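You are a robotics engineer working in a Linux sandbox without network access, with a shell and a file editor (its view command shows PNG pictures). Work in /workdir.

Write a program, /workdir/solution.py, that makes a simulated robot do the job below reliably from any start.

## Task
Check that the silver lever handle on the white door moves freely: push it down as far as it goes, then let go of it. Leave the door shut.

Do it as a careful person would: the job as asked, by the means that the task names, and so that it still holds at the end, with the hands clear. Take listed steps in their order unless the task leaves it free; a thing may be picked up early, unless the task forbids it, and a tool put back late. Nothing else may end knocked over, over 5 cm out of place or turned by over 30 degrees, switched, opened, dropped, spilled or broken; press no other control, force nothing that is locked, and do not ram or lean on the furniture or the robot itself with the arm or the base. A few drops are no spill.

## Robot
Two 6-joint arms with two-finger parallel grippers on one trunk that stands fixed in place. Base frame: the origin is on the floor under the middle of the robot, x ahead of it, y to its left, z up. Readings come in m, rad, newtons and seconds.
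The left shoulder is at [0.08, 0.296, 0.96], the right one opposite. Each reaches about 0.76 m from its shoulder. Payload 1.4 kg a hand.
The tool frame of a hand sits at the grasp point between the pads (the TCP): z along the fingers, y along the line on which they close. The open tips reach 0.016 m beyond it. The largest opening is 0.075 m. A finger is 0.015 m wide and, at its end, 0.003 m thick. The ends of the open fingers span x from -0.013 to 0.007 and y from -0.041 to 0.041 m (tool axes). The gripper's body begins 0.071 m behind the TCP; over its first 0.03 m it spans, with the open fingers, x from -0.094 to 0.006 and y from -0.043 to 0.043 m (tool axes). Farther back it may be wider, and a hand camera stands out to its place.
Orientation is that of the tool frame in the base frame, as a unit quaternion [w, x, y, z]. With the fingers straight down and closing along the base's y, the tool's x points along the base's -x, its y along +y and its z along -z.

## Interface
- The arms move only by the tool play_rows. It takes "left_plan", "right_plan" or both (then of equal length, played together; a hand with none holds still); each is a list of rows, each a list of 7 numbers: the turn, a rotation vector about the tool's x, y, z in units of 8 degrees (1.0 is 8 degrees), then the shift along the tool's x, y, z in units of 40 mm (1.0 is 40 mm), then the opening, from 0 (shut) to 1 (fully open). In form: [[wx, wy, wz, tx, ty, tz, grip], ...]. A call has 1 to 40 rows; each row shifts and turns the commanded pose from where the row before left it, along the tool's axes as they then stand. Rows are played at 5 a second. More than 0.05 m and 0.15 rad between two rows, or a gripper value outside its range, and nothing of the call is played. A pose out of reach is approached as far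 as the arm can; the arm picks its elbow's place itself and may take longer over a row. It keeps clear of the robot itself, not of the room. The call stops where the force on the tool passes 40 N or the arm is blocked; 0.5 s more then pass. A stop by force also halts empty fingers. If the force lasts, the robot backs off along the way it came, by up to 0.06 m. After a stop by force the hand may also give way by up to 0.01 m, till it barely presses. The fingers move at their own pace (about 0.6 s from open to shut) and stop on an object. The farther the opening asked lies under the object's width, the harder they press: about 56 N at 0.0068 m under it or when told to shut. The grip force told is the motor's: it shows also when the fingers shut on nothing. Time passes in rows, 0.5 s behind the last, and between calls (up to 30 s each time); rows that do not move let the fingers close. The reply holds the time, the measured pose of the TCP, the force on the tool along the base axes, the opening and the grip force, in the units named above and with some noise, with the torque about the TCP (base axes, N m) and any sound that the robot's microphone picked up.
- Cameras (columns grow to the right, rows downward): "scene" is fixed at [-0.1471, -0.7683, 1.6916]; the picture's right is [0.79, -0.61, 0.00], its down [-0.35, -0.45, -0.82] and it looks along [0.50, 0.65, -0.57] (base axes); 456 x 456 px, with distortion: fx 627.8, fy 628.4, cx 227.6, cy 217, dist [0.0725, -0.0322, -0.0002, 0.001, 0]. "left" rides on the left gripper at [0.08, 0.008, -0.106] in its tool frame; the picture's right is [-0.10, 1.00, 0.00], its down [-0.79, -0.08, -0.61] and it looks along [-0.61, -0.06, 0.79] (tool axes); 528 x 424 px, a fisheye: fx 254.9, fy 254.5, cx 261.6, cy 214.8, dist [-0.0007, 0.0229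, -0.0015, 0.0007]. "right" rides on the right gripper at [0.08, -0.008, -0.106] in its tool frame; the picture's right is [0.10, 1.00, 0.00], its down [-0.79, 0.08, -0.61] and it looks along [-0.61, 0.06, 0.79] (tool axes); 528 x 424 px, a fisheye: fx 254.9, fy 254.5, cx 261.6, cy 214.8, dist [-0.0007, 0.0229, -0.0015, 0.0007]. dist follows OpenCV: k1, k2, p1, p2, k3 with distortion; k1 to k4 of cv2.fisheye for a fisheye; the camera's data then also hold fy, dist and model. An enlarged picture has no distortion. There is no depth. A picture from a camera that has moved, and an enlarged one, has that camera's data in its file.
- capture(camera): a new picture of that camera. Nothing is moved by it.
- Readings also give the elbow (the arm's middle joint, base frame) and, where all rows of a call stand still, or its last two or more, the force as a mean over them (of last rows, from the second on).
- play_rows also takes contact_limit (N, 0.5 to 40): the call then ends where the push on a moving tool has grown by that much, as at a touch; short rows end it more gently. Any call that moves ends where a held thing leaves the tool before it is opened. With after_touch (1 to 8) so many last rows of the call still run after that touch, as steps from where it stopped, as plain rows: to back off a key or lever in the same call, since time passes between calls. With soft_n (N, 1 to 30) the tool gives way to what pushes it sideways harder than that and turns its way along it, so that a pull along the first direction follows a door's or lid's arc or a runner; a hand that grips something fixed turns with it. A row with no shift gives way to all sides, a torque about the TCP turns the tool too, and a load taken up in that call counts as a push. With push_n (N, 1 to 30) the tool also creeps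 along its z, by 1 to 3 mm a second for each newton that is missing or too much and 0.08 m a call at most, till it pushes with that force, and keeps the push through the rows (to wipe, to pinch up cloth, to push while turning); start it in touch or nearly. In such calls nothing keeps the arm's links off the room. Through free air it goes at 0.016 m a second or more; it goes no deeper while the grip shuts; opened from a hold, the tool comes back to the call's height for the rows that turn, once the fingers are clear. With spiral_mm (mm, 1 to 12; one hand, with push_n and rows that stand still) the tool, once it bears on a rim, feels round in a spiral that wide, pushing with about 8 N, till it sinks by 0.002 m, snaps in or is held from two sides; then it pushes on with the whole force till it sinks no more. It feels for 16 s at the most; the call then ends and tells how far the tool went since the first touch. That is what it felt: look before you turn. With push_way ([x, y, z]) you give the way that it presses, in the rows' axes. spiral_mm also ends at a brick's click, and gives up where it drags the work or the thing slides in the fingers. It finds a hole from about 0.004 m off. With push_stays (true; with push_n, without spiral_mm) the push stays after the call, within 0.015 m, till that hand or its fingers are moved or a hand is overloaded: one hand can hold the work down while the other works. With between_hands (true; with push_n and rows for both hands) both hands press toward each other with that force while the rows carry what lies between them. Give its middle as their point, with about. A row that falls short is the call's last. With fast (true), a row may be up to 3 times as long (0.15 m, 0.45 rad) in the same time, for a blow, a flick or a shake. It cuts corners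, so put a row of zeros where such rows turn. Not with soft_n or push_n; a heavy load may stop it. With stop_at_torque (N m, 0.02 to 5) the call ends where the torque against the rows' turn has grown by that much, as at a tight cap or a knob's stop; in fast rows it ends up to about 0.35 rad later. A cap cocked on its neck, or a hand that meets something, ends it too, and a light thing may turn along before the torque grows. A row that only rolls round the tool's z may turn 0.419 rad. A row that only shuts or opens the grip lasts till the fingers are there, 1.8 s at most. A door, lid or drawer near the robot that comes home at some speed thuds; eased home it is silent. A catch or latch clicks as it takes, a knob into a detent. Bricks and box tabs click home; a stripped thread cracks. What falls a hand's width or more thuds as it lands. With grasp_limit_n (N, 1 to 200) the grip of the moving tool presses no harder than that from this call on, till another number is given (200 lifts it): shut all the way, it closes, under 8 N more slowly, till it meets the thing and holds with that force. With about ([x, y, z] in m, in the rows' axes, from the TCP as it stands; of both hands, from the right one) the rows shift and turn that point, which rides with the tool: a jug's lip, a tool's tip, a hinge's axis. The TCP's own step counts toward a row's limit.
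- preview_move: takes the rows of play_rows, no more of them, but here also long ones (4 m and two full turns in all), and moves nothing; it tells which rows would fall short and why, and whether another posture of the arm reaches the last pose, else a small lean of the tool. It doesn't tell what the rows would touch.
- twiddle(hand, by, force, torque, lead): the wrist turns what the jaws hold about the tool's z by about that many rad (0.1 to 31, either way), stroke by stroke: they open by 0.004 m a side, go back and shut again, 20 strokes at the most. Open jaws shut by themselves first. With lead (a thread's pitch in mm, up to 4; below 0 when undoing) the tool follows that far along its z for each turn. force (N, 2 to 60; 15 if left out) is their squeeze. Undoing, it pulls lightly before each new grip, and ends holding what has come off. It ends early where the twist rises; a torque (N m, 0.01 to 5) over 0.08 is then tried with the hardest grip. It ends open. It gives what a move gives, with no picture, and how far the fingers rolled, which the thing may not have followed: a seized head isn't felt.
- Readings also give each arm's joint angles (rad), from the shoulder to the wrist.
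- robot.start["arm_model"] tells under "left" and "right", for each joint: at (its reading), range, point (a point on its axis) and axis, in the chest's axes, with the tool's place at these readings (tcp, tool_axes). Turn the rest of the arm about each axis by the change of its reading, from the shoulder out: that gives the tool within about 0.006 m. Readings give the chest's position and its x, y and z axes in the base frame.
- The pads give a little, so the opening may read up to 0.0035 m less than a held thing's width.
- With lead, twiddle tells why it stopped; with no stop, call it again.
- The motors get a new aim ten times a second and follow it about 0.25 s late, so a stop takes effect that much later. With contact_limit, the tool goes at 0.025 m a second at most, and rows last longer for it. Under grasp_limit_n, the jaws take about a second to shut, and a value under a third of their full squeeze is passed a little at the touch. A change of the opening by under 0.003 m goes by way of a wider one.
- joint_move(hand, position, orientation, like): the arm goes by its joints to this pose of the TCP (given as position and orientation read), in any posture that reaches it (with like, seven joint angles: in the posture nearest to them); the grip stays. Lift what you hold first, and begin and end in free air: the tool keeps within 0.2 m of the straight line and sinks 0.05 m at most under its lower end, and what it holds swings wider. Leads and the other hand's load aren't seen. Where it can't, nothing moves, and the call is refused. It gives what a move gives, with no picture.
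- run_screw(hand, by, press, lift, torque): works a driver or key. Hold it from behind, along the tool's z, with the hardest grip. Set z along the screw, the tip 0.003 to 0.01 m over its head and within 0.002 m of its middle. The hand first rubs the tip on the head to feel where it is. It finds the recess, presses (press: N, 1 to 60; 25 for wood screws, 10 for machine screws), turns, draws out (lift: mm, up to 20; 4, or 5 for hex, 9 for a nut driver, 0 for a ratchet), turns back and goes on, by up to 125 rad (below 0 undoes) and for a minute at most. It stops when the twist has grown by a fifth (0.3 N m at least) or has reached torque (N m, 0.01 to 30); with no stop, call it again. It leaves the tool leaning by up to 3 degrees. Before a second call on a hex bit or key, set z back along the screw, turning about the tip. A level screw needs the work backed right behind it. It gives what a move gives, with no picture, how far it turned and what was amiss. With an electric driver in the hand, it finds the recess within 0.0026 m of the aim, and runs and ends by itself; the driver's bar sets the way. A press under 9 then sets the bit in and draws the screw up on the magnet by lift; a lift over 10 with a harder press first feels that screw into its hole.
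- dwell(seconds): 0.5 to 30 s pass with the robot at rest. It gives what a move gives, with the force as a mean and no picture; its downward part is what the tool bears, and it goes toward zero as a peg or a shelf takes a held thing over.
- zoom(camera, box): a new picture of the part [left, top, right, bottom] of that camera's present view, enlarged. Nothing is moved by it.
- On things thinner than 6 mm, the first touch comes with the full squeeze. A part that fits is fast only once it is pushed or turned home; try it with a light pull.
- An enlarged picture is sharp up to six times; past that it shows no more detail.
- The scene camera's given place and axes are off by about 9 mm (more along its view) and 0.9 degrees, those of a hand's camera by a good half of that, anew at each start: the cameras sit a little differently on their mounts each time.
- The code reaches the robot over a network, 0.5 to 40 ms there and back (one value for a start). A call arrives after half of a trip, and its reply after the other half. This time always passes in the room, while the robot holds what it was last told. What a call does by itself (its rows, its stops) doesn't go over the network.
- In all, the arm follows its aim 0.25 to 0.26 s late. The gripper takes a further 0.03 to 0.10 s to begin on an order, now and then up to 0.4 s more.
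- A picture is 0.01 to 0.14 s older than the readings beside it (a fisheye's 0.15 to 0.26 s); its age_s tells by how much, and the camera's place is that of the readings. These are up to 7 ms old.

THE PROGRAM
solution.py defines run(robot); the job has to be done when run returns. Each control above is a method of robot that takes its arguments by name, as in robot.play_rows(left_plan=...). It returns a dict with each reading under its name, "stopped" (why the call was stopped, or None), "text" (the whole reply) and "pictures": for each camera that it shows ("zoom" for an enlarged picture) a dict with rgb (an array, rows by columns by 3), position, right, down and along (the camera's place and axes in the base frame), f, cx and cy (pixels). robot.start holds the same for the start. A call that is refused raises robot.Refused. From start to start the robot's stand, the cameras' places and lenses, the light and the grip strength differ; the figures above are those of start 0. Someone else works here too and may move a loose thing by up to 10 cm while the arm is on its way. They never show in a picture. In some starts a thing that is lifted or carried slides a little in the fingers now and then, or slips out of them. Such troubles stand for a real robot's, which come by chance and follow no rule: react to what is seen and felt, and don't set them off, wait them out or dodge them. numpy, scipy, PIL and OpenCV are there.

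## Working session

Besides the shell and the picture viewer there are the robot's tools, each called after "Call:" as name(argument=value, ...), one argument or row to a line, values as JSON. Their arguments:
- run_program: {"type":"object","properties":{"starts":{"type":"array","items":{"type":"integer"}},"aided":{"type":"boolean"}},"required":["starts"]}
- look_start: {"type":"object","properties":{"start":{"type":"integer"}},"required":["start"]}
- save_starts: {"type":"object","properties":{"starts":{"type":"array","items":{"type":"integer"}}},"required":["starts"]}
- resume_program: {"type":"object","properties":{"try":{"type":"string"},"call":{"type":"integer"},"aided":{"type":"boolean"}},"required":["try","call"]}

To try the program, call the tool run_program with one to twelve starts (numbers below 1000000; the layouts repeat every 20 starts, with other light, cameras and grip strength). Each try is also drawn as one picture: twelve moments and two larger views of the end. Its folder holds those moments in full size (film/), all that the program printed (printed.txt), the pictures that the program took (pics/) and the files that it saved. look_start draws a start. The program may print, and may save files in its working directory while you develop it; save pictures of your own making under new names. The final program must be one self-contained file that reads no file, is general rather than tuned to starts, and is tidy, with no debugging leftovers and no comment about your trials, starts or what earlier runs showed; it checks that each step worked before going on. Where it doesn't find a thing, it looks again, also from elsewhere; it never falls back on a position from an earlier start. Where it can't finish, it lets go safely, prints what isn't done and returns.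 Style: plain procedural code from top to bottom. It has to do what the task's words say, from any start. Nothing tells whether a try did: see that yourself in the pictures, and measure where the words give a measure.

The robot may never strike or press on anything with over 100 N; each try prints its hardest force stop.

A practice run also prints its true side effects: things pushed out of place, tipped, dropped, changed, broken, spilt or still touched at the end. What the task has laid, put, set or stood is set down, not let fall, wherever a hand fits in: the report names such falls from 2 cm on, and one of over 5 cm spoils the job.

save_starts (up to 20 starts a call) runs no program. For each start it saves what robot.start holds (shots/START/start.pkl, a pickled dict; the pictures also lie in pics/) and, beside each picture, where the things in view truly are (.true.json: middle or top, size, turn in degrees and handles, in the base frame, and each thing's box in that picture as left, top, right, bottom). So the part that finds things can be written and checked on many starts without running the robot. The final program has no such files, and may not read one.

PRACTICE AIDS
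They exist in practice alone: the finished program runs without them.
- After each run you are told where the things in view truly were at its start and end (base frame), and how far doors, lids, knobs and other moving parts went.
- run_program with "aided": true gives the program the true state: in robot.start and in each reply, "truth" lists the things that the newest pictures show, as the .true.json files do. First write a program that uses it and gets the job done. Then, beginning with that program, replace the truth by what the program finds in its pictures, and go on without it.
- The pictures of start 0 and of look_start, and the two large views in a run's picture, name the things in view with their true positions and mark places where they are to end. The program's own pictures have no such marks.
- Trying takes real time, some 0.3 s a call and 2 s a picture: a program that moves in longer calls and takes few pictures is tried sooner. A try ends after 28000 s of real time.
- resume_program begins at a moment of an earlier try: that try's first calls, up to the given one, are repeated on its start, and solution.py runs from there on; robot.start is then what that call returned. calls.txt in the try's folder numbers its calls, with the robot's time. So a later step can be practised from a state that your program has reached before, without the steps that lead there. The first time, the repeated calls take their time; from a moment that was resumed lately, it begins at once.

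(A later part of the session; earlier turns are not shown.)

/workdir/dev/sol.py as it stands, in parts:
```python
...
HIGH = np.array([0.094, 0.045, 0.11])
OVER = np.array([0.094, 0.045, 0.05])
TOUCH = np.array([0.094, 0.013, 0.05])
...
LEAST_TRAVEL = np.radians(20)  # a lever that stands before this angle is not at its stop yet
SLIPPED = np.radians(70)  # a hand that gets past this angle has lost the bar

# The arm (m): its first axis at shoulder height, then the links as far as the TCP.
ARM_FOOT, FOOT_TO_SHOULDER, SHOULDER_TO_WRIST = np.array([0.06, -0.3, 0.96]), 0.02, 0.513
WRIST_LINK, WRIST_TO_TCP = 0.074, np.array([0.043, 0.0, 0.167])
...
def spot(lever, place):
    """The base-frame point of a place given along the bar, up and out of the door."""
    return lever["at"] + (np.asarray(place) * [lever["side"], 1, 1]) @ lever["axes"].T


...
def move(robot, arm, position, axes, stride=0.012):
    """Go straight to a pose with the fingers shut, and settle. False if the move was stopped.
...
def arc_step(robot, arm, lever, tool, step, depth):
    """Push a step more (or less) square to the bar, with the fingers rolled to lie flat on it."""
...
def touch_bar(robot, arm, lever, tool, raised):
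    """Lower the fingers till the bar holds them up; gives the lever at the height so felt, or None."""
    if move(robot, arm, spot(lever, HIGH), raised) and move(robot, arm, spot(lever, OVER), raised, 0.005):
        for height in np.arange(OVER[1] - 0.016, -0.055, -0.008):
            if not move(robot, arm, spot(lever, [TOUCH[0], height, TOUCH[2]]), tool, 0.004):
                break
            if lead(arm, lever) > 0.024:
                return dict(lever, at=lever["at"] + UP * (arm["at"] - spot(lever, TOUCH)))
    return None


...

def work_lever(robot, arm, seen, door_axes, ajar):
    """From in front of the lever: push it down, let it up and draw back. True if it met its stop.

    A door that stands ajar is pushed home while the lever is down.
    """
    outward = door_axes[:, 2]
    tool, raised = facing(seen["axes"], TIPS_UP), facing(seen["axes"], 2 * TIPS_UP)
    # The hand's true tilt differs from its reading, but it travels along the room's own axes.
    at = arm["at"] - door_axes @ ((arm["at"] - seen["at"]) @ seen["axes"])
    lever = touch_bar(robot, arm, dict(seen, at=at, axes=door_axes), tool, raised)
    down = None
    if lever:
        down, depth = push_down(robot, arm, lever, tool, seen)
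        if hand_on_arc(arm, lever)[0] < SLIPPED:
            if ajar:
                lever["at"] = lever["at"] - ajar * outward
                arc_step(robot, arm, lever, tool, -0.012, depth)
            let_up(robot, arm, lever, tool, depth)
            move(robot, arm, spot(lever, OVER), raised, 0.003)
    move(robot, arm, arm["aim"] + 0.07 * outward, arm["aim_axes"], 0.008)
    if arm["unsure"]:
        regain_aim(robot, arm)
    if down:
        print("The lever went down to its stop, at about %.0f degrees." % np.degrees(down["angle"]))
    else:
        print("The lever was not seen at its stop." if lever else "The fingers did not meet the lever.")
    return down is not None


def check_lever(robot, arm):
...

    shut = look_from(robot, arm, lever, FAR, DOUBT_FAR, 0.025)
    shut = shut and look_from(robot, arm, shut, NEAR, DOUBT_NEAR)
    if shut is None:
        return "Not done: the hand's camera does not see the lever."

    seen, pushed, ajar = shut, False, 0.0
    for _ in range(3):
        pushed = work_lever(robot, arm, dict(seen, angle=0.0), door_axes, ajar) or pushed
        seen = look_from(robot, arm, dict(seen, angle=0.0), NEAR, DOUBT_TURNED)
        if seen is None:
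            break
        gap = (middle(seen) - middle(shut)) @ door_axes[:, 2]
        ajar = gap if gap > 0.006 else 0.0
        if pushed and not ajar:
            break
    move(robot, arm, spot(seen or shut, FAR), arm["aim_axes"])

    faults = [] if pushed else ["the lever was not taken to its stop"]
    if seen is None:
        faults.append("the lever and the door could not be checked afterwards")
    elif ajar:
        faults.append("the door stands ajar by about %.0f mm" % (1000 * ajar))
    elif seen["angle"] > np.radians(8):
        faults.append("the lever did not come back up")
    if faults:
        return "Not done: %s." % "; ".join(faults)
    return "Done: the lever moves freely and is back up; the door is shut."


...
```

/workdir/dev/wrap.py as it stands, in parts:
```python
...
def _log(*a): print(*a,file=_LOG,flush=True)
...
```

Call:
run_program(
  starts=[0,1,2,9,16,23],
  aided=true,
)

```text
start 0: the program ran to its end; ended at 92 s after 56 calls; force stops 0; side effects: none; picture: runs/016_start0/film.png
truly, at the start (base frame, m): door lever middle [0.675, 0.125, 1.021], turned to -0.0 degrees (shut 0.0, open 40.0); door middle [0.471, 0.33, 0.999], turned to 0.0 degrees (shut 0.0, open 100.0)
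truly, at the end (base frame, m): door lever middle [0.675, 0.125, 1.021], turned to -0.0 degrees (shut 0.0, open 40.0); door middle [0.471, 0.33, 0.999], turned to 0.0 degrees (shut 0.0, open 100.0)
truly, parts that move: door lever turns from 0 (shut) to 40 (open) degrees: -0 at the start, -0 to 40 on the way, -0 at the end; door turns from 0 (shut) to 100 (open) degrees: 0 at the start, 0 to 0 on the way, 0 at the end; light switch rocker turns from -7 (shut) to 7 (open) degrees: 7 at the start, 7 to 7 on the way, 7 at the end
The lever went down to its stop, at about 41 degrees.
Done: the lever moves freely and is back up; the door is shut.

start 1: the program ran to its end; ended at 93 s after 57 calls; force stops 0; side effects: none; picture: runs/016_start1/film.png
truly, at the start (base frame, m): door lever middle [0.746, 0.125, 1.021], turned to -0.0 degrees (shut 0.0, open 40.0); door middle [0.542, 0.33, 0.999], turned to 0.0 degrees (shut 0.0, open 100.0)
truly, at the end (base frame, m): door lever middle [0.746, 0.125, 1.021], turned to -0.0 degrees (shut 0.0, open 40.0); door middle [0.542, 0.33, 0.999], turned to 0.0 degrees (shut 0.0, open 100.0)
truly, parts that move: door lever turns from 0 (shut) to 40 (open) degrees: -0 at the start, -0 to 40 on the way, -0 at the end; door turns from 0 (shut) to 100 (open) degrees: 0 at the start, 0 to 0 on the way, 0 at the end; light switch rocker turns from -7 (shut) to 7 (open) degrees: 7 at the start, 7 to 7 on the way, 7 at the end
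The lever went down to its stop, at about 40 degrees.
Done: the lever moves freely and is back up; the door is shut.

start 2: the program ran to its end; ended at 96 s after 59 calls; force stops 0; side effects: none; picture: runs/016_start2/film.png
truly, at the start (base frame, m): door lever middle [0.71, 0.09, 1.021], turned to -0.0 degrees (shut 0.0, open 40.0); door middle [0.506, 0.294, 0.999], turned to 0.0 degrees (shut 0.0, open 100.0)
truly, at the end (base frame, m): door lever middle [0.71, 0.09, 1.021], turned to -0.0 degrees (shut 0.0, open 40.0); door middle [0.506, 0.294, 0.999], turned to 0.0 degrees (shut 0.0, open 100.0)
truly, parts that move: door lever turns from 0 (shut) to 40 (open) degrees: -0 at the start, -0 to 40 on the way, -0 at the end; door turns from 0 (shut) to 100 (open) degrees: 0 at the start, 0 to 0 on the way, 0 at the end; light switch rocker turns from -7 (shut) to 7 (open) degrees: 7 at the start, 7 to 7 on the way, 7 at the end
The lever went down to its stop, at about 40 degrees.
Done: the lever moves freely and is back up; the door is shut.

start 9: the program ran to its end; ended at 92 s after 56 calls; force stops 0; side effects: none; picture: runs/016_start9/film.png
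truly, at the start (base frame, m): door lever middle [0.675, 0.125, 1.021], turned to -0.0 degrees (shut 0.0, open 40.0); door middle [0.471, 0.33, 0.999], turned to 0.0 degrees (shut 0.0, open 100.0)
truly, at the end (base frame, m): door lever middle [0.675, 0.125, 1.021], turned to -0.0 degrees (shut 0.0, open 40.0); door middle [0.471, 0.33, 0.999], turned to 0.0 degrees (shut 0.0, open 100.0)
truly, parts that move: door lever turns from 0 (shut) to 40 (open) degrees: -0 at the start, -0 to 40 on the way, -0 at the end; door turns from 0 (shut) to 100 (open) degrees: 0 at the start, 0 to 0 on the way, 0 at the end; light switch rocker turns from -7 (shut) to 7 (open) degrees: 7 at the start, 7 to 7 on the way, 7 at the end
The lever went down to its stop, at about 39 degrees.
Done: the lever moves freely and is back up; the door is shut.

start 16: the program ran to its end; ended at 96 s after 58 calls; force stops 0; side effects: none; picture: runs/016_start16/film.png
truly, at the start (base frame, m): door lever middle [0.746, 0.125, 1.021], turned to -0.0 degrees (shut 0.0, open 40.0); door middle [0.542, 0.33, 0.999], turned to 0.0 degrees (shut 0.0, open 100.0)
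truly, at the end (base frame, m): door lever middle [0.746, 0.125, 1.021], turned to -0.0 degrees (shut 0.0, open 40.0); door middle [0.542, 0.33, 0.999], turned to 0.0 degrees (shut 0.0, open 100.0)
truly, parts that move: door lever turns from 0 (shut) to 40 (open) degrees: -0 at the start, -0 to 40 on the way, -0 at the end; door turns from 0 (shut) to 100 (open) degrees: 0 at the start, 0 to 0 on the way, 0 at the end; light switch rocker turns from -7 (shut) to 7 (open) degrees: 7 at the start, 7 to 7 on the way, 7 at the end
The lever went down to its stop, at about 40 degrees.
Done: the lever moves freely and is back up; the door is shut.

start 23: the program ran to its end; ended at 93 s after 57 calls; force stops 0; side effects: none; picture: runs/016_start23/film.png
truly, at the start (base frame, m): door lever middle [0.675, 0.125, 1.021], turned to -0.0 degrees (shut 0.0, open 40.0); door middle [0.471, 0.33, 0.999], turned to 0.0 degrees (shut 0.0, open 100.0)
truly, at the end (base frame, m): door lever middle [0.675, 0.125, 1.021], turned to -0.0 degrees (shut 0.0, open 40.0); door middle [0.471, 0.33, 0.999], turned to 0.0 degrees (shut 0.0, open 100.0)
truly, parts that move: door lever turns from 0 (shut) to 40 (open) degrees: -0 at the start, -0 to 40 on the way, -0 at the end; door turns from 0 (shut) to 100 (open) degrees: 0 at the start, 0 to 0.1 on the way, 0 at the end; light switch rocker turns from -7 (shut) to 7 (open) degrees: 7 at the start, 7 to 7 on the way, 7 at the end
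The lever went down to its stop, at about 39 degrees.
Done: the lever moves freely and is back up; the door is shut.
```

```bash
cd /workdir && for s in 0 1 2 9 16 23; do echo == $s; head -12 runs/016_start$s/log.txt | cut -c1-200; done
```

```text
== 0
scene search disabled
move 4.0 [0.3986, -0.2974, 0.9838] aim [0.3982, -0.2973, 0.984] [2.1, -0.2, 0.3] J [0.017, -0.527, 0.0, 2.704, -0.298, 1.592, 0.002] true=-0.0 door=0.0
scene search disabled
hand search [[0.634, 0.109, 1.013], [0.657, 0.026, 1.012], [0.501, -0.466, 0.935], [0.426, -0.422, 0.971]]
fit fisheye q=0.45 ang=-0.0 at [0.6686 0.0834 1.0309] d [-0.1  0.2  2.6] rot [ 0.1 12.2  3.2] side -1
fit zoom q=0.67 ang=-0.0 at [0.6689 0.0847 1.0313] d [-0.4  0.7  3.1] rot [-0.  14.3  3.3] side -1
move 14.3 [0.4539, 0.0118, 1.0003] aim [0.4545, 0.0144, 1.0013] [-1.3, -2.0, -0.4] J [0.74, 0.325, 0.0, 2.388, -1.274, 1.78, -0.019] true=-0.0 door=0.0
fit fisheye q=0.68 ang=0.0 at [0.6726 0.0832 1.0441] d [ 8.3 10.8  7.6] rot [ 3.1 14.3  1.4] side -1
fit zoom q=0.77 ang=-0.0 at [0.6728 0.0839 1.0445] d [ 7.9 11.1  6.9] rot [ 3.  14.2  1.4] side -1
move 17.8 [0.5401, 0.0377, 1.0409] aim [0.5423, 0.0377, 1.0365] [-4.0, -1.8, 0.2] J [0.546, 0.499, 0.0, 1.969, -1.096, 1.335, 0.003] true=-0.0 door=0.0
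fit fisheye q=0.75 ang=0.0 at [0.6779 0.0789 1.0419] d [ 7.1 -3.5 -0.4] rot [ 0.5 -0.4  0.7] side -1
fit zoom q=0.78 ang=0.0 at [0.6776 0.0789 1.0421] d [ 6.8 -3.4 -0.3] rot [ 0.6 -0.4  0.7] side -1
== 1
scene search disabled
move 4.0 [0.3987, -0.299, 0.985] aim [0.3978, -0.2996, 0.9855] [3.5, 1.9, 1.2] J [0.005, -0.531, 0.0, 2.695, -0.286, 1.574, -0.009] true=-0.0 door=0.0
scene search disabled
hand search [[0.712, 0.111, 0.973], [0.723, 0.024, 0.974], [0.572, -0.54, 1.058], [0.573, -0.49, 0.944]]
fit fisheye q=0.55 ang=0.0 at [0.7453 0.0917 0.9902] d [-2.2  0.6 10.9] rot [-1.9 13.4  3.6] side -1
fit zoom q=0.79 ang=-0.0 at [0.7432 0.091  0.991 ] d [-3.   1.3 14.1] rot [-1.6 15.5  3.4] side -1
move 14.8 [0.5549, -0.0375, 0.9636] aim [0.556, -0.0349, 0.961] [-3.1, -1.6, 2.4] J [0.354, 0.628, 0.0, 2.1, -1.309, 1.122, 0.061] true=-0.0 door=0.0
fit fisheye q=0.69 ang=0.0 at [0.7582 0.082  1.024 ] d [20.2 28.  -5.9] rot [ 0.6 -1.8  4.7] side -1
fit zoom q=0.84 ang=0.0 at [0.7579 0.0827 1.025 ] d [19.5 28.8 -6.5] rot [ 0.7 -1.8  4.8] side -1
move 18.7 [0.6247, 0.0354, 1.0236] aim [0.6273, 0.0368, 1.0183] [-4.5, -2.5, 0.5] J [0.452, 0.754, 0.0, 1.578, -0.932, 1.227, -0.019] true=-0.0 door=0.0
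fit fisheye q=0.76 ang=0.0 at [0.7635 0.0781 1.0267] d [ 7.2  1.1 -0.9] rot [ 0.  -0.3 -0.1] side -1
fit zoom q=0.79 ang=0.0 at [0.7632 0.0784 1.027 ] d [ 6.9  1.3 -0.9] rot [ 0.1 -0.1  0. ] side -1
== 2
scene search disabled
move 4.0 [0.3955, -0.2993, 0.9872] aim [0.3941, -0.3001, 0.9853] [2.2, 0.9, 0.7] J [0.0, -0.553, 0.0, 2.707, -0.286, 1.566, -0.003] true=-0.0 door=0.0
scene search disabled
hand search [[0.653, 0.03, 0.996], [0.577, -0.478, 0.919], [0.696, -0.584, 0.828], [0.488, -0.484, 0.962]]
fit fisheye q=0.56 ang=0.0 at [0.7361 0.0515 1.0169] d [  4.2   7.2 -52.5] rot [  1.  -12.8  -3.1] side -1
fit zoom q=0.77 ang=0.0 at [0.734  0.0505 1.0169] d [  3.3   7.1 -50.5] rot [  1.2 -12.8  -3.2] side -1
move 13.1 [0.5449, -0.0763, 0.9839] aim [0.5462, -0.0744, 0.9869] [-3.2, -1.7, 1.9] J [0.269, 0.506, 0.0, 2.194, -1.281, 1.044, 0.075] true=-0.0 door=0.0
fit fisheye q=0.72 ang=0.0 at [0.7315 0.0567 1.0078] d [-7.  -6.1 -3. ] rot [-1.6 -0.8 -4. ] side -1
fit zoom q=0.79 ang=0.0 at [0.7313 0.0575 1.0088] d [-7.5 -5.4 -3.2] rot [-1.6 -0.4 -3.7] side -1
move 16.9 [0.6004, 0.0071, 1.0187] aim [0.6015, 0.0092, 1.0161] [-4.0, -2.6, 0.6] J [0.408, 0.639, 0.0, 1.756, -0.953, 1.187, 0.108] true=-0.0 door=0.0
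fit fisheye q=0.76 ang=0.0 at [0.7327 0.0559 1.0115] d [2.1 2.8 0.4] rot [-0.   0.2  0.2] side -1
fit zoom q=0.78 ang=0.0 at [0.7325 0.0562 1.0119] d [1.8 3.  0.5] rot [-0.1  0.4  0.4] side -1
== 9
scene search disabled
move 4.0 [0.3959, -0.2981, 0.9842] aim [0.3961, -0.2975, 0.9842] [1.9, -0.3, 2.0] J [0.009, -0.545, 0.0, 2.71, -0.29, 1.578, 0.002] true=-0.0 door=0.0
scene search disabled
hand search [[0.663, 0.088, 0.985], [0.721, 0.033, 0.983], [0.478, -0.493, 0.966], [0.555, -0.516, 0.911]]
fit fisheye q=0.65 ang=0.0 at [0.7044 0.0688 0.9993] d [0.8 1.3 1. ] rot [-0.2  7.8 -2.3] side -1
fit zoom q=0.81 ang=-0.0 at [0.7033 0.0689 0.9999] d [0.3 1.9 2.6] rot [-0.2  9.  -2.3] side -1
move 14.7 [0.506, -0.0449, 0.9694] aim [0.5066, -0.0416, 0.9699] [-2.6, -2.0, 1.1] J [0.419, 0.476, 0.0, 2.344, -1.388, 1.267, 0.044] true=-0.0 door=0.0
fit fisheye q=0.74 ang=0.0 at [0.7006 0.0776 0.9941] d [-8.4 -3.5 -3.1] rot [-1.1  1.  -3.4] side -1
fit zoom q=0.81 ang=0.0 at [0.7005 0.0784 0.995 ] d [-9.1 -2.7 -3.5] rot [-1.   1.  -3.3] side -1
move 18.4 [0.5669, 0.0345, 1.0052] aim [0.5684, 0.0365, 1.0005] [-3.0, -1.9, 0.3] J [0.515, 0.613, 0.0, 1.885, -1.065, 1.339, 0.084] true=-0.0 door=0.0
fit fisheye q=0.81 ang=0.0 at [0.6962 0.0817 0.9974] d [-5.7  2.3  0.7] rot [-0.3 -0.4 -0.1] side -1
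fit zoom q=0.84 ang=0.0 at [0.6959 0.0822 0.9977] d [-6.   2.3  0.9] rot [-0.   0.2  0.1] side -1
== 16
scene search disabled
move 4.0 [0.3996, -0.2975, 0.9853] aim [0.3969, -0.2976, 0.9839] [2.3, -0.1, 1.2] J [0.012, -0.525, 0.0, 2.695, -0.291, 1.58, 0.002] true=-0.0 door=0.0
scene search disabled
hand search [[0.725, 0.106, 0.983], [0.677, -0.003, 0.979], [0.507, -0.562, 0.87], [0.707, -0.577, 0.861]]
fit fisheye q=0.60 ang=0.0 at [0.765  0.0905 0.999 ] d [-0.4  0.9  3.7] rot [-1.1 16.3  1. ] side -1
fit zoom q=0.81 ang=0.0 at [0.7634 0.0904 0.9996] d [-1.2  1.5  5.7] rot [-1.1 17.4  1. ] side -1
move 14.4 [0.5764, -0.0375, 0.9688] aim [0.5754, -0.0344, 0.9696] [-3.4, -1.5, 1.6] J [0.34, 0.658, 0.0, 2.002, -1.236, 1.117, 0.065] true=-0.0 door=0.0
fit fisheye q=0.74 ang=0.0 at [0.7677 0.0919 1.0234] d [ 2.8 22.6 -4.7] rot [-0.2 -1.1  1.7] side -1
fit zoom q=0.83 ang=0.0 at [0.767  0.0923 1.024 ] d [ 1.9 23.3 -4.6] rot [-0.4 -1.4  1.7] side -1
move 18.2 [0.6349, 0.0449, 1.0282] aim [0.6362, 0.0463, 1.023] [-5.3, -2.4, 0.9] J [0.459, 0.784, 0.0, 1.48, -0.845, 1.241, 0.019] true=-0.0 door=0.0
fit fisheye q=0.77 ang=0.0 at [0.7697 0.0897 1.0267] d [ 3.8  2.5 -0. ] rot [ 0.3 -0.  -0. ] side -1
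fit zoom q=0.80 ang=0.0 at [0.7693 0.0899 1.027 ] d [3.5 2.7 0.1] rot [0.3 0.2 0.1] side -1
== 23
scene search disabled
move 4.0 [0.3932, -0.3015, 0.986] aim [0.3937, -0.301, 0.9844] [1.9, 0.9, 1.2] J [-0.007, -0.564, 0.0, 2.71, -0.272, 1.564, -0.005] true=-0.0 door=0.0
scene search disabled
hand search [[0.629, 0.051, 0.975], [0.606, -0.034, 0.977], [0.567, -0.494, 0.91], [0.49, -0.482, 0.899]]
fit fisheye q=0.64 ang=0.0 at [0.7015 0.0652 0.9932] d [ -2.2   6.8 -42.1] rot [ 0.  -9.9 -4. ] side -1
fit zoom q=0.81 ang=0.0 at [0.7016 0.0664 0.9937] d [ -3.    7.4 -42.8] rot [-0.  -9.8 -4.2] side -1
move 14.2 [0.5045, -0.0496, 0.9609] aim [0.507, -0.0478, 0.9637] [-2.1, -1.5, 0.7] J [0.398, 0.508, 0.0, 2.356, -1.436, 1.222, 0.051] true=-0.0 door=0.0
fit fisheye q=0.71 ang=0.0 at [0.7063 0.0746 0.9792] d [-2.9 -9.9 -8.9] rot [-2.4  0.2 -5.2] side -1
fit zoom q=0.81 ang=0.0 at [0.7061 0.0753 0.98  ] d [-3.5 -9.4 -9.1] rot [-2.5  0.4 -4.9] side -1
move 18.1 [0.5723, 0.031, 0.9955] aim [0.5747, 0.0325, 0.9904] [-3.4, -2.6, 2.0] J [0.496, 0.634, 0.0, 1.866, -1.044, 1.311, 0.106] true=-0.0 door=0.0
fit fisheye q=0.81 ang=0.0 at [0.6992 0.0794 0.9861] d [-8.3  5.3  2.3] rot [-0.2 -0.4  0.2] side -1
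fit zoom q=0.84 ang=0.0 at [0.699  0.0799 0.9864] d [-8.6  5.5  2.4] rot [-0.2  0.   0.4] side -1
```

```bash
cd /workdir && cat > dev/fb_ajar.py <<'EOF'

_let=let_up; _N=[0]
def let_up(robot,arm,lever,tool,depth):
    _N[0]+=1
    if _N[0]==1:
        _log('DRAG')
        for _ in range(5):
            lever['at']=lever['at']+0.005*lever['axes'][:,2]
            arc_step(robot,arm,lever,tool,-0.002,depth)
        _log('DRAGGED')
    _let(robot,arm,lever,tool,depth)
EOF
cat dev/sol.py dev/wrap.py dev/fb_ajar.py > solution.py
```

```text
(no output)
```

Call:
run_program(
  starts=[0,1,2,9,16,23],
  aided=true,
)

```text
start 0: the program ran to its end; ended at 159 s after 102 calls; force stops 0; side effects: none; picture: runs/017_start0/film.png
truly, at the start (base frame, m): door lever middle [0.675, 0.125, 1.021], turned to -0.0 degrees (shut 0.0, open 40.0); door middle [0.471, 0.33, 0.999], turned to 0.0 degrees (shut 0.0, open 100.0)
truly, at the end (base frame, m): door lever middle [0.675, 0.125, 1.021], turned to -0.0 degrees (shut 0.0, open 40.0); door middle [0.471, 0.33, 0.999], turned to 0.0 degrees (shut 0.0, open 100.0)
truly, parts that move: door lever turns from 0 (shut) to 40 (open) degrees: -0 at the start, -0 to 40 on the way, -0 at the end; door turns from 0 (shut) to 100 (open) degrees: 0 at the start, 0 to 1.4 on the way, 0 at the end; light switch rocker turns from -7 (shut) to 7 (open) degrees: 7 at the start, 7 to 7 on the way, 7 at the end
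The lever went down to its stop, at about 40 degrees.
The lever went down to its stop, at about 39 degrees.
Done: the lever moves freely and is back up; the door is shut.

start 1: the program ran to its end; ended at 159 s after 100 calls; force stops 0; side effects: none; picture: runs/017_start1/film.png
truly, at the start (base frame, m): door lever middle [0.746, 0.125, 1.021], turned to -0.0 degrees (shut 0.0, open 40.0); door middle [0.542, 0.33, 0.999], turned to 0.0 degrees (shut 0.0, open 100.0)
truly, at the end (base frame, m): door lever middle [0.746, 0.125, 1.021], turned to -0.0 degrees (shut 0.0, open 40.0); door middle [0.542, 0.33, 0.999], turned to 0.0 degrees (shut 0.0, open 100.0)
truly, parts that move: door lever turns from 0 (shut) to 40 (open) degrees: -0 at the start, -0 to 40 on the way, -0 at the end; door turns from 0 (shut) to 100 (open) degrees: 0 at the start, 0 to 2.1 on the way, 0 at the end; light switch rocker turns from -7 (shut) to 7 (open) degrees: 7 at the start, 7 to 7 on the way, 7 at the end
The lever went down to its stop, at about 39 degrees.
The lever went down to its stop, at about 39 degrees.
Done: the lever moves freely and is back up; the door is shut.

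start 2: the program ran to its end; ended at 168 s after 107 calls; force stops 0; side effects: none; picture: runs/017_start2/film.png
truly, at the start (base frame, m): door lever middle [0.71, 0.09, 1.021], turned to -0.0 degrees (shut 0.0, open 40.0); door middle [0.506, 0.294, 0.999], turned to 0.0 degrees (shut 0.0, open 100.0)
truly, at the end (base frame, m): door lever middle [0.71, 0.09, 1.021], turned to -0.0 degrees (shut 0.0, open 40.0); door middle [0.506, 0.294, 0.999], turned to 0.0 degrees (shut 0.0, open 100.0)
truly, parts that move: door lever turns from 0 (shut) to 40 (open) degrees: -0 at the start, -0 to 40 on the way, -0 at the end; door turns from 0 (shut) to 100 (open) degrees: 0 at the start, 0 to 1.5 on the way, 0 at the end; light switch rocker turns from -7 (shut) to 7 (open) degrees: 7 at the start, 7 to 7 on the way, 7 at the end
The lever went down to its stop, at about 40 degrees.
The lever went down to its stop, at about 41 degrees.
Done: the lever moves freely and is back up; the door is shut.

start 9: the program ran to its end; ended at 157 s after 101 calls; force stops 0; side effects: none; picture: runs/017_start9/film.png
truly, at the start (base frame, m): door lever middle [0.675, 0.125, 1.021], turned to -0.0 degrees (shut 0.0, open 40.0); door middle [0.471, 0.33, 0.999], turned to 0.0 degrees (shut 0.0, open 100.0)
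truly, at the end (base frame, m): door lever middle [0.675, 0.125, 1.021], turned to -0.0 degrees (shut 0.0, open 40.0); door middle [0.471, 0.33, 0.999], turned to 0.0 degrees (shut 0.0, open 100.0)
truly, parts that move: door lever turns from 0 (shut) to 40 (open) degrees: -0 at the start, -0 to 40 on the way, -0 at the end; door turns from 0 (shut) to 100 (open) degrees: 0 at the start, 0 to 1.3 on the way, 0 at the end; light switch rocker turns from -7 (shut) to 7 (open) degrees: 7 at the start, 7 to 7 on the way, 7 at the end
The lever went down to its stop, at about 39 degrees.
The lever went down to its stop, at about 39 degrees.
Done: the lever moves freely and is back up; the door is shut.

start 16: the program ran to its end; ended at 168 s after 105 calls; force stops 0; side effects: none; picture: runs/017_start16/film.png
truly, at the start (base frame, m): door lever middle [0.746, 0.125, 1.021], turned to -0.0 degrees (shut 0.0, open 40.0); door middle [0.542, 0.33, 0.999], turned to 0.0 degrees (shut 0.0, open 100.0)
truly, at the end (base frame, m): door lever middle [0.746, 0.125, 1.021], turned to -0.0 degrees (shut 0.0, open 40.0); door middle [0.542, 0.33, 0.999], turned to 0.0 degrees (shut 0.0, open 100.0)
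truly, parts that move: door lever turns from 0 (shut) to 40 (open) degrees: -0 at the start, -0 to 40 on the way, -0 at the end; door turns from 0 (shut) to 100 (open) degrees: 0 at the start, 0 to 1.5 on the way, 0 at the end; light switch rocker turns from -7 (shut) to 7 (open) degrees: 7 at the start, 7 to 7 on the way, 7 at the end
The lever went down to its stop, at about 40 degrees.
The lever went down to its stop, at about 39 degrees.
Done: the lever moves freely and is back up; the door is shut.

start 23: the program ran to its end; ended at 149 s after 94 calls; force stops 0; side effects: none; picture: runs/017_start23/film.png
truly, at the start (base frame, m): door lever middle [0.675, 0.125, 1.021], turned to -0.0 degrees (shut 0.0, open 40.0); door middle [0.471, 0.33, 0.999], turned to 0.0 degrees (shut 0.0, open 100.0)
truly, at the end (base frame, m): door lever middle [0.674, 0.124, 1.021], turned to -0.0 degrees (shut 0.0, open 40.0); door middle [0.47, 0.329, 0.999], turned to 0.1 degrees (shut 0.0, open 100.0)
truly, parts that move: door lever turns from 0 (shut) to 40 (open) degrees: -0 at the start, -0 to 40 on the way, -0 at the end; door turns from 0 (shut) to 100 (open) degrees: 0 at the start, 0 to 1 on the way, 0.1 at the end; light switch rocker turns from -7 (shut) to 7 (open) degrees: 7 at the start, 7 to 7 on the way, 7 at the end
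The lever went down to its stop, at about 39 degrees.
The lever was not seen at its stop.
Done: the lever moves freely and is back up; the door is shut.
```

```bash
cd /workdir && cut -c1-190 runs/017_start23/log.txt | sed -n '10,200p'
```

```text
move 17.1 [0.554, 0.0712, 1.0275] aim [0.5543, 0.0717, 1.0414] [0.8, -0.3, -1.0] J [0.599, 0.625, 0.0, 1.834, -1.094, 1.428, 0.115] true=-0.0 door=0.0
move 20.4 [0.5961, 0.1126, 1.0473] aim [0.597, 0.1138, 1.0414] [-3.9, -3.9, 0.9] J [0.618, 0.798, 0.0, 1.48, -0.953, 1.445, 0.113] true=-0.0 door=0.0
move 22.3 [0.5971, 0.1133, 1.0226] aim [0.597, 0.1138, 1.0254] [-0.4, 0.0, -1.7] J [0.618, 0.785, 0.0, 1.459, -0.782, 1.438, 0.098] true=-0.0 door=-0.0
move 23.9 [0.5972, 0.1132, 1.0224] aim [0.597, 0.1138, 1.0174] [0.1, 0.0, 0.4] J [0.616, 0.785, 0.0, 1.459, -0.782, 1.438, 0.098] true=-0.0 door=-0.0
move 25.4 [0.5972, 0.1133, 1.0222] aim [0.597, 0.1138, 1.0094] [-0.4, -0.9, 2.1] J [0.616, 0.787, 0.0, 1.461, -0.791, 1.438, 0.098] true=-0.0 door=-0.0
move 26.9 [0.5979, 0.1134, 1.0219] aim [0.597, 0.1138, 1.0014] [-2.9, -2.2, 3.0] J [0.616, 0.799, 0.0, 1.466, -0.827, 1.436, 0.098] true=0.0 door=0.0
move 28.3 [0.5975, 0.1148, 1.0218] aim [0.597, 0.1138, 0.9934] [-0.5, -0.4, 3.4] J [0.618, 0.81, 0.0, 1.47, -0.864, 1.436, 0.098] true=0.0 door=-0.0
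touch dz=12.4 lead=28.2 place [-94.4  25.4  49. ] true 0.0
arc +7 cmd=50.0(50.4) a=1.0 r=92.4 dep=49.3 lead=33.0 lag=33.1 Fn=-0.6 Fz=4.2 true=1.2 door=-0.0 J3=1.48
arc +7 cmd=50.0(50.6) a=3.3 r=92.0 dep=48.8 lead=35.5 lag=35.7 Fn=1.5 Fz=3.9 true=3.5 door=-0.0 J3=1.48
arc +7 cmd=50.0(50.8) a=6.7 r=91.7 dep=48.4 lead=36.1 lag=36.4 Fn=2.5 Fz=3.5 true=6.8 door=-0.0 J3=1.48
arc +7 cmd=50.0(51.0) a=9.0 r=92.1 dep=48.4 lead=38.8 lag=39.0 Fn=2.8 Fz=3.0 true=8.8 door=-0.0 J3=1.49
arc +7 cmd=50.0(51.3) a=12.2 r=92.1 dep=48.5 lead=39.9 lag=40.2 Fn=1.1 Fz=3.5 true=12.0 door=0.0 J3=1.49
arc +7 cmd=50.0(51.5) a=14.8 r=91.8 dep=47.9 lead=41.9 lag=42.3 Fn=3.2 Fz=3.5 true=14.5 door=-0.0 J3=1.49
arc +7 cmd=50.0(51.8) a=18.6 r=91.8 dep=47.9 lead=41.9 lag=42.3 Fn=2.9 Fz=3.5 true=18.2 door=-0.0 J3=1.49
arc +7 cmd=50.0(52.1) a=21.9 r=92.0 dep=47.5 lead=42.9 lag=43.3 Fn=4.1 Fz=3.5 true=21.3 door=-0.0 J3=1.49
arc +7 cmd=50.0(52.4) a=24.7 r=92.1 dep=47.7 lead=44.5 lag=44.9 Fn=2.5 Fz=3.4 true=24.0 door=-0.0 J3=1.49
arc +7 cmd=50.0(52.7) a=27.5 r=92.3 dep=47.3 lead=46.4 lag=46.8 Fn=3.9 Fz=4.0 true=26.7 door=-0.0 J3=1.49
arc +7 cmd=50.0(53.1) a=31.6 r=92.3 dep=47.3 lead=46.1 lag=46.6 Fn=4.7 Fz=5.1 true=30.7 door=-0.0 J3=1.49
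arc +7 cmd=50.0(53.5) a=34.9 r=92.1 dep=47.1 lead=47.0 lag=47.6 Fn=5.8 Fz=3.7 true=33.6 door=-0.0 J3=1.49
arc +7 cmd=50.0(53.8) a=38.9 r=92.4 dep=47.1 lead=46.8 lag=47.5 Fn=7.3 Fz=4.4 true=37.7 door=-0.0 J3=1.49
arc +7 cmd=50.0(54.2) a=41.3 r=92.5 dep=47.1 lead=49.3 lag=49.9 Fn=5.0 Fz=4.0 true=39.8 door=-0.0 J3=1.49
arc +7 cmd=50.0(54.7) a=41.9 r=92.6 dep=46.9 lead=54.8 lag=55.4 Fn=4.7 Fz=4.6 true=40.0 door=0.0 J3=1.49
fit fisheye q=0.68 ang=40.1 at [0.7088 0.0714 0.9857] d [12.8  0.6 -0.7] rot [-1.2  0.   0.5] side -1
fit zoom q=0.75 ang=39.2 at [0.708  0.0708 0.9871] d [13.   0.9  0.7] rot [1.1 1.1 0.7] side -1
arc +7 cmd=50.0(55.2) a=42.2 r=92.7 dep=46.4 lead=60.8 lag=61.5 Fn=8.2 Fz=4.0 true=40.0 door=-0.0 J3=1.48
arc +7 cmd=50.0(55.8) a=42.3 r=92.4 dep=46.3 lead=66.9 lag=67.6 Fn=7.9 Fz=4.8 true=40.0 door=-0.0 J3=1.47
DRAG
arc -2 cmd=50.0(55.5) a=42.1 r=91.9 dep=42.7 lead=64.4 lag=65.7 Fn=-4.9 Fz=2.1 true=40.0 door=0.1 J3=1.48
arc -2 cmd=50.0(55.3) a=42.0 r=92.6 dep=42.3 lead=61.8 lag=63.2 Fn=-6.6 Fz=1.3 true=40.0 door=0.5 J3=1.51
arc -2 cmd=50.0(55.1) a=42.2 r=93.1 dep=42.7 lead=59.1 lag=60.4 Fn=-6.2 Fz=1.2 true=40.0 door=0.8 J3=1.55
arc -2 cmd=50.0(54.9) a=42.9 r=93.3 dep=42.7 lead=55.6 lag=57.0 Fn=-6.1 Fz=0.4 true=40.0 door=0.9 J3=1.58
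arc -2 cmd=50.0(54.7) a=43.9 r=93.5 dep=43.3 lead=51.5 lag=52.8 Fn=-6.0 Fz=1.7 true=40.0 door=1.0 J3=1.61
DRAGGED
arc -12 cmd=49.0(52.6) a=43.5 r=94.0 dep=43.6 lead=40.0 lag=41.0 Fn=-3.9 Fz=-0.6 true=40.0 door=0.9 J3=1.62
arc -12 cmd=47.7(50.2) a=42.3 r=94.4 dep=43.1 lead=29.7 lag=30.5 Fn=-1.2 Fz=0.3 true=39.3 door=0.9 J3=1.62
arc -12 cmd=46.7(48.2) a=36.9 r=94.3 dep=42.3 lead=26.3 lag=26.9 Fn=-0.5 Fz=0.3 true=33.8 door=0.8 J3=1.62
arc -12 cmd=45.7(46.8) a=32.2 r=94.3 dep=41.9 lead=21.5 lag=22.1 Fn=-0.4 Fz=-0.3 true=29.5 door=0.7 J3=1.62
arc -12 cmd=44.7(45.3) a=29.2 r=94.2 dep=42.4 lead=14.2 lag=14.6 Fn=-0.3 Fz=-1.3 true=27.0 door=0.7 J3=1.62
arc -12 cmd=43.1(43.3) a=28.2 r=95.7 dep=41.9 lead=3.9 lag=4.2 Fn=1.8 Fz=-1.7 true=26.9 door=0.7 J3=1.62
arc -12 cmd=42.1(41.6) a=27.3 r=98.0 dep=41.6 lead=-5.8 lag=6.3 Fn=-0.3 Fz=-0.6 true=26.7 door=0.7 J3=1.61
arc -12 cmd=41.1(40.1) a=24.2 r=103.8 dep=40.5 lead=-10.3 lag=12.1 Fn=0.1 Fz=-2.7 true=26.7 door=0.7 J3=1.61
arc -12 cmd=40.1(39.1) a=18.8 r=103.6 dep=38.4 lead=-11.1 lag=11.9 Fn=-0.4 Fz=-2.2 true=26.7 door=0.7 J3=1.59
arc -12 cmd=39.1(38.2) a=12.9 r=103.6 dep=37.2 lead=-11.1 lag=11.8 Fn=-1.8 Fz=-2.1 true=26.7 door=0.7 J3=1.57
arc -12 cmd=38.1(37.4) a=7.3 r=105.0 dep=36.5 lead=-11.1 lag=12.4 Fn=-0.9 Fz=-2.8 true=26.7 door=0.7 J3=1.55
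arc -12 cmd=37.1(36.6) a=1.0 r=102.5 dep=35.2 lead=-10.8 lag=11.1 Fn=0.4 Fz=-2.1 true=26.7 door=0.7 J3=1.52
move 80.9 [0.5794, 0.0998, 1.0447] aim [0.5792, 0.0962, 1.0538] [4.0, 3.6, -2.4] J [0.62, 0.712, 0.0, 1.606, -0.962, 1.45, 0.103] true=26.7 door=0.7
move 83.7 [0.5305, 0.0489, 1.0463] aim [0.5294, 0.0471, 1.0538] [3.4, 2.0, -0.8] J [0.59, 0.49, 0.0, 1.983, -1.119, 1.428, 0.108] true=26.7 door=0.7
move 85.8 [0.566, 0.0376, 1.0012] aim [0.5679, 0.0369, 0.9966] [-5.0, -1.7, 1.3] J [0.52, 0.609, 0.0, 1.874, -1.023, 1.346, 0.106] true=26.7 door=0.7
fit fisheye q=0.77 ang=26.6 at [0.6925 0.0705 0.9859] d [ 1.9 -0.8 10.3] rot [ 0.3 -1.2  0.2] side -1
fit zoom q=0.77 ang=26.8 at [0.6929 0.0711 0.9862] d [ 1.7 -0.5  9.4] rot [ 0.  -1.8  0.3] side -1
approach
move 88.7 [0.548, 0.0662, 1.0306] aim [0.5477, 0.0666, 1.0412] [1.3, -0.2, -1.8] J [0.609, 0.592, 0.0, 1.878, -1.103, 1.468, 0.103] true=26.7 door=0.7
move 92.2 [0.5892, 0.107, 1.0469] aim [0.5904, 0.1088, 1.0412] [-3.6, -3.8, 0.8] J [0.628, 0.763, 0.0, 1.541, -0.977, 1.489, 0.099] true=26.7 door=0.7
move 94.2 [0.5906, 0.108, 1.0121] aim [0.5904, 0.1088, 1.0252] [-0.7, -1.0, -2.5] J [0.627, 0.761, 0.0, 1.518, -0.784, 1.478, 0.089] true=26.7 door=0.7
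move 95.7 [0.5907, 0.1083, 1.0133] aim [0.5904, 0.1088, 1.0172] [-4.4, -1.7, -1.4] J [0.627, 0.761, 0.0, 1.517, -0.789, 1.48, 0.089] true=26.7 door=0.7
move 97.2 [0.5908, 0.1086, 1.018] aim [0.5904, 0.1088, 1.0092] [-0.2, 0.1, 1.4] J [0.627, 0.763, 0.0, 1.518, -0.815, 1.478, 0.089] true=26.7 door=0.7
move 98.8 [0.5917, 0.1086, 1.0099] aim [0.5904, 0.1088, 1.0012] [-0.1, 0.0, 1.7] J [0.627, 0.778, 0.0, 1.524, -0.833, 1.478, 0.089] true=26.7 door=0.7
move 100.3 [0.5915, 0.1086, 1.0037] aim [0.5904, 0.1088, 0.9932] [0.7, 1.2, 2.1] J [0.627, 0.791, 0.0, 1.532, -0.857, 1.477, 0.089] true=26.7 door=0.7
move 101.8 [0.5918, 0.109, 0.9955] aim [0.5904, 0.1088, 0.9852] [0.2, 0.6, 2.0] J [0.627, 0.808, 0.0, 1.536, -0.878, 1.478, 0.089] true=26.7 door=0.7
move 103.4 [0.5919, 0.1097, 0.9863] aim [0.5904, 0.1088, 0.9772] [-1.5, 0.0, 1.2] J [0.627, 0.827, 0.0, 1.538, -0.894, 1.478, 0.089] true=26.7 door=0.7
move 104.9 [0.5926, 0.1106, 0.9797] aim [0.5904, 0.1088, 0.9692] [-0.3, -0.3, 2.1] J [0.628, 0.845, 0.0, 1.538, -0.916, 1.478, 0.089] true=26.7 door=0.7
move 106.5 [0.5927, 0.1102, 0.9776] aim [0.5904, 0.1088, 0.9612] [-1.6, -1.5, 2.3] J [0.627, 0.859, 0.0, 1.543, -0.951, 1.478, 0.089] true=26.8 door=0.7
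move 108.0 [0.5928, 0.1106, 0.9772] aim [0.5904, 0.1088, 0.9532] [-0.8, -0.5, 3.4] J [0.628, 0.871, 0.0, 1.545, -0.988, 1.477, 0.089] true=26.9 door=0.7
move 109.5 [0.5934, 0.1113, 0.9764] aim [0.5904, 0.1088, 0.9452] [-2.9, -1.7, 3.3] J [0.627, 0.887, 0.0, 1.543, -1.025, 1.475, 0.089] true=27.0 door=0.7
touch dz=-32.8 lead=27.5 place [-93.7 -19.8  46.1] true 27.0
arc +7 cmd=50.0(50.5) a=0.2 r=93.3 dep=46.3 lead=37.0 lag=37.3 Fn=3.6 Fz=3.7 true=27.1 door=0.7 J3=1.54
arc +7 cmd=50.0(50.6) a=0.4 r=93.0 dep=46.3 lead=43.3 lag=43.5 Fn=3.0 Fz=3.9 true=27.2 door=0.7 J3=1.54
arc +7 cmd=50.0(50.7) a=1.5 r=92.1 dep=46.1 lead=47.8 lag=48.1 Fn=4.5 Fz=4.4 true=28.4 door=0.7 J3=1.54
arc +7 cmd=50.0(50.8) a=3.4 r=90.7 dep=45.2 lead=50.5 lag=51.0 Fn=1.4 Fz=3.8 true=30.1 door=0.6 J3=1.54
arc +7 cmd=50.0(51.1) a=6.1 r=89.0 dep=45.3 lead=51.7 lag=52.5 Fn=6.7 Fz=6.7 true=32.5 door=0.6 J3=1.53
arc +7 cmd=50.0(51.4) a=8.7 r=87.6 dep=45.4 lead=52.4 lag=53.4 Fn=4.2 Fz=4.7 true=34.8 door=0.6 J3=1.53
arc +7 cmd=50.0(51.7) a=10.9 r=86.3 dep=45.4 lead=53.6 lag=54.8 Fn=3.1 Fz=5.2 true=36.6 door=0.6 J3=1.53
arc +7 cmd=50.0(52.0) a=13.2 r=84.6 dep=44.7 lead=54.0 lag=55.6 Fn=2.8 Fz=4.6 true=38.8 door=0.5 J3=1.53
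arc +7 cmd=50.0(52.3) a=14.9 r=83.7 dep=44.4 lead=55.3 lag=57.1 Fn=4.0 Fz=5.3 true=40.0 door=0.5 J3=1.52
arc +7 cmd=50.0(52.5) a=15.0 r=83.8 dep=43.2 lead=59.1 lag=60.8 Fn=4.3 Fz=5.3 true=40.0 door=0.4 J3=1.51
arc +7 cmd=50.0(52.7) a=15.1 r=83.7 dep=43.1 lead=62.9 lag=64.5 Fn=3.8 Fz=6.2 true=40.0 door=0.4 J3=1.51
arc +7 cmd=50.0(52.8) a=15.2 r=83.7 dep=43.4 lead=66.6 lag=68.1 Fn=3.0 Fz=6.3 true=40.0 door=0.4 J3=1.51
arc +7 cmd=50.0(53.0) a=15.4 r=83.7 dep=43.4 lead=70.3 lag=71.8 Fn=3.7 Fz=6.8 true=40.0 door=0.4 J3=1.51
arc +7 cmd=50.0(53.2) a=15.5 r=83.3 dep=43.7 lead=74.0 lag=75.4 Fn=3.8 Fz=7.0 true=40.0 door=0.5 J3=1.51
STOP stopped in row 3 (right hand): the arm was blocked (hand on something outside); the commanded pose is now the measured one
arc +7 cmd=50.0(43.7) a=2.9 r=93.2 dep=42.5 lead=20.7 lag=21.7 Fn=-1.6 Fz=-0.6 true=27.9 door=0.3 J3=1.49
arc -12 cmd=42.5(42.6) a=-1.2 r=100.9 dep=39.1 lead=17.0 lag=17.9 Fn=2.8 Fz=-0.7 true=24.6 door=-0.0 J3=1.44
move 135.3 [0.5928, 0.1239, 1.0144] aim [0.5971, 0.1154, 1.0084] [2.8, 3.8, -0.5] J [0.641, 0.881, 0.0, 1.484, -1.058, 1.468, 0.091] true=4.0 door=0.1
move 138.0 [0.5499, 0.068, 0.9986] aim [0.5473, 0.0662, 1.0084] [3.0, 2.4, -1.3] J [0.607, 0.689, 0.0, 1.888, -1.23, 1.463, 0.094] true=-0.0 door=0.1
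TEXT heard: thud
joint_move 138.8 [0.5496, 0.0686, 0.998] aim [0.5499, 0.068, 0.9986] [0.8, 0.1, 0.5] J [0.609, 0.691, 0.0, 1.888, -1.23, 1.463, 0.094] true=-0.0 door=0.1
move 140.5 [0.5614, 0.0334, 0.9921] aim [0.5602, 0.0322, 0.9965] [2.0, 2.1, -2.5] J [0.529, 0.606, 0.0, 1.916, -1.049, 1.386, 0.093] true=-0.0 door=0.1
fit fisheye q=0.74 ang=0.5 at [0.6985 0.0749 0.9854] d [ 1.6 -0.1 -5.5] rot [-0.2  1.7 -0.4] side -1
fit zoom q=0.81 ang=0.6 at [0.6983 0.0753 0.986 ] d [ 1.2  0.3 -5.6] rot [-0.1  1.7 -0.1] side -1
move 144.1 [0.5041, -0.0386, 0.9633] aim [0.5024, -0.0395, 0.9703] [3.0, 0.3, -1.9] J [0.435, 0.456, 0.0, 2.332, -1.299, 1.292, 0.098] true=-0.0 door=0.1
move 149.1 [0.393, -0.2985, 0.8843] aim [0.3937, -0.301, 0.8844] [-4.3, 0.9, -0.9] J [0.007, 0.459, 0.0, 1.642, 1.047, 1.576, -0.002] true=-0.0 door=0.1
```

```bash
cd /workdir && python - <<'EOF'
s=open('dev/sol.py').read()
def rep(a,b):
    global s
    assert s.count(a)==1,(a,s.count(a))
    s=s.replace(a,b)
rep('''SLIPPED = np.radians(70)  # a hand that gets past this angle has lost the bar
''','''SLIPPED = np.radians(70)  # a hand that gets past this angle has lost the bar
HELD_DOWN = np.radians(8)  # a free lever that stands past this angle has not come back up
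LEAST_GAP = 0.006  # a door that has come out by more than this is ajar (m)
''')
rep('''    if move(robot, arm, spot(lever, HIGH), raised) and move(robot, arm, spot(lever, OVER), raised, 0.005):
        for height in np.arange(OVER[1] - 0.016, -0.055, -0.008):
''','''    contact = TOUCH - [0, TOUCH[0] * np.tan(lever["angle"]), 0]
    if move(robot, arm, spot(lever, HIGH), raised) and move(robot, arm, spot(lever, OVER), raised, 0.005):
        for height in np.arange(OVER[1] - 0.016, contact[1] - 0.068, -0.008):
''')
rep('''UP * (arm["at"] - spot(lever, TOUCH)))''','''UP * (arm["at"] - spot(lever, contact)))''')
rep('''work_lever(robot, arm, dict(seen, angle=0.0), door_axes, ajar)''','''work_lever(robot, arm, seen, door_axes, ajar)''')
rep('''        ajar = gap if gap > 0.006 else 0.0
''','''        # A latch that has not gone home holds the lever down.
        ajar = max(gap, LEAST_GAP) if gap > LEAST_GAP or seen["angle"] > HELD_DOWN else 0.0
''')
rep('''    elif ajar:
        faults.append("the door stands ajar by about %.0f mm" % (1000 * ajar))
    elif seen["angle"] > np.radians(8):
        faults.append("the lever did not come back up")
''','''    elif seen["angle"] > HELD_DOWN:
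        faults.append("the lever did not come back up, so the door may not be latched")
    elif ajar:
        faults.append("the door stands ajar by about %.0f mm" % (1000 * ajar))
''')
open('dev/sol.py','w').write(s)
EOF
cat > dev/fb_ajar2.py <<'EOF'

_let=let_up; _N=[0]
def let_up(robot,arm,lever,tool,depth):
    _N[0]+=1
    if _N[0]==1:
        _log('DRAG')
        for _ in range(5):
            lever['at']=lever['at']+0.005*lever['axes'][:,2]
            arc_step(robot,arm,lever,tool,-0.002,depth)
            if _T['door']>=0.45: break
        _log('DRAGGED')
    _let(robot,arm,lever,tool,depth)
EOF
cat dev/sol.py dev/wrap.py dev/fb_ajar2.py > solution.py
```

```text
(no output)
```

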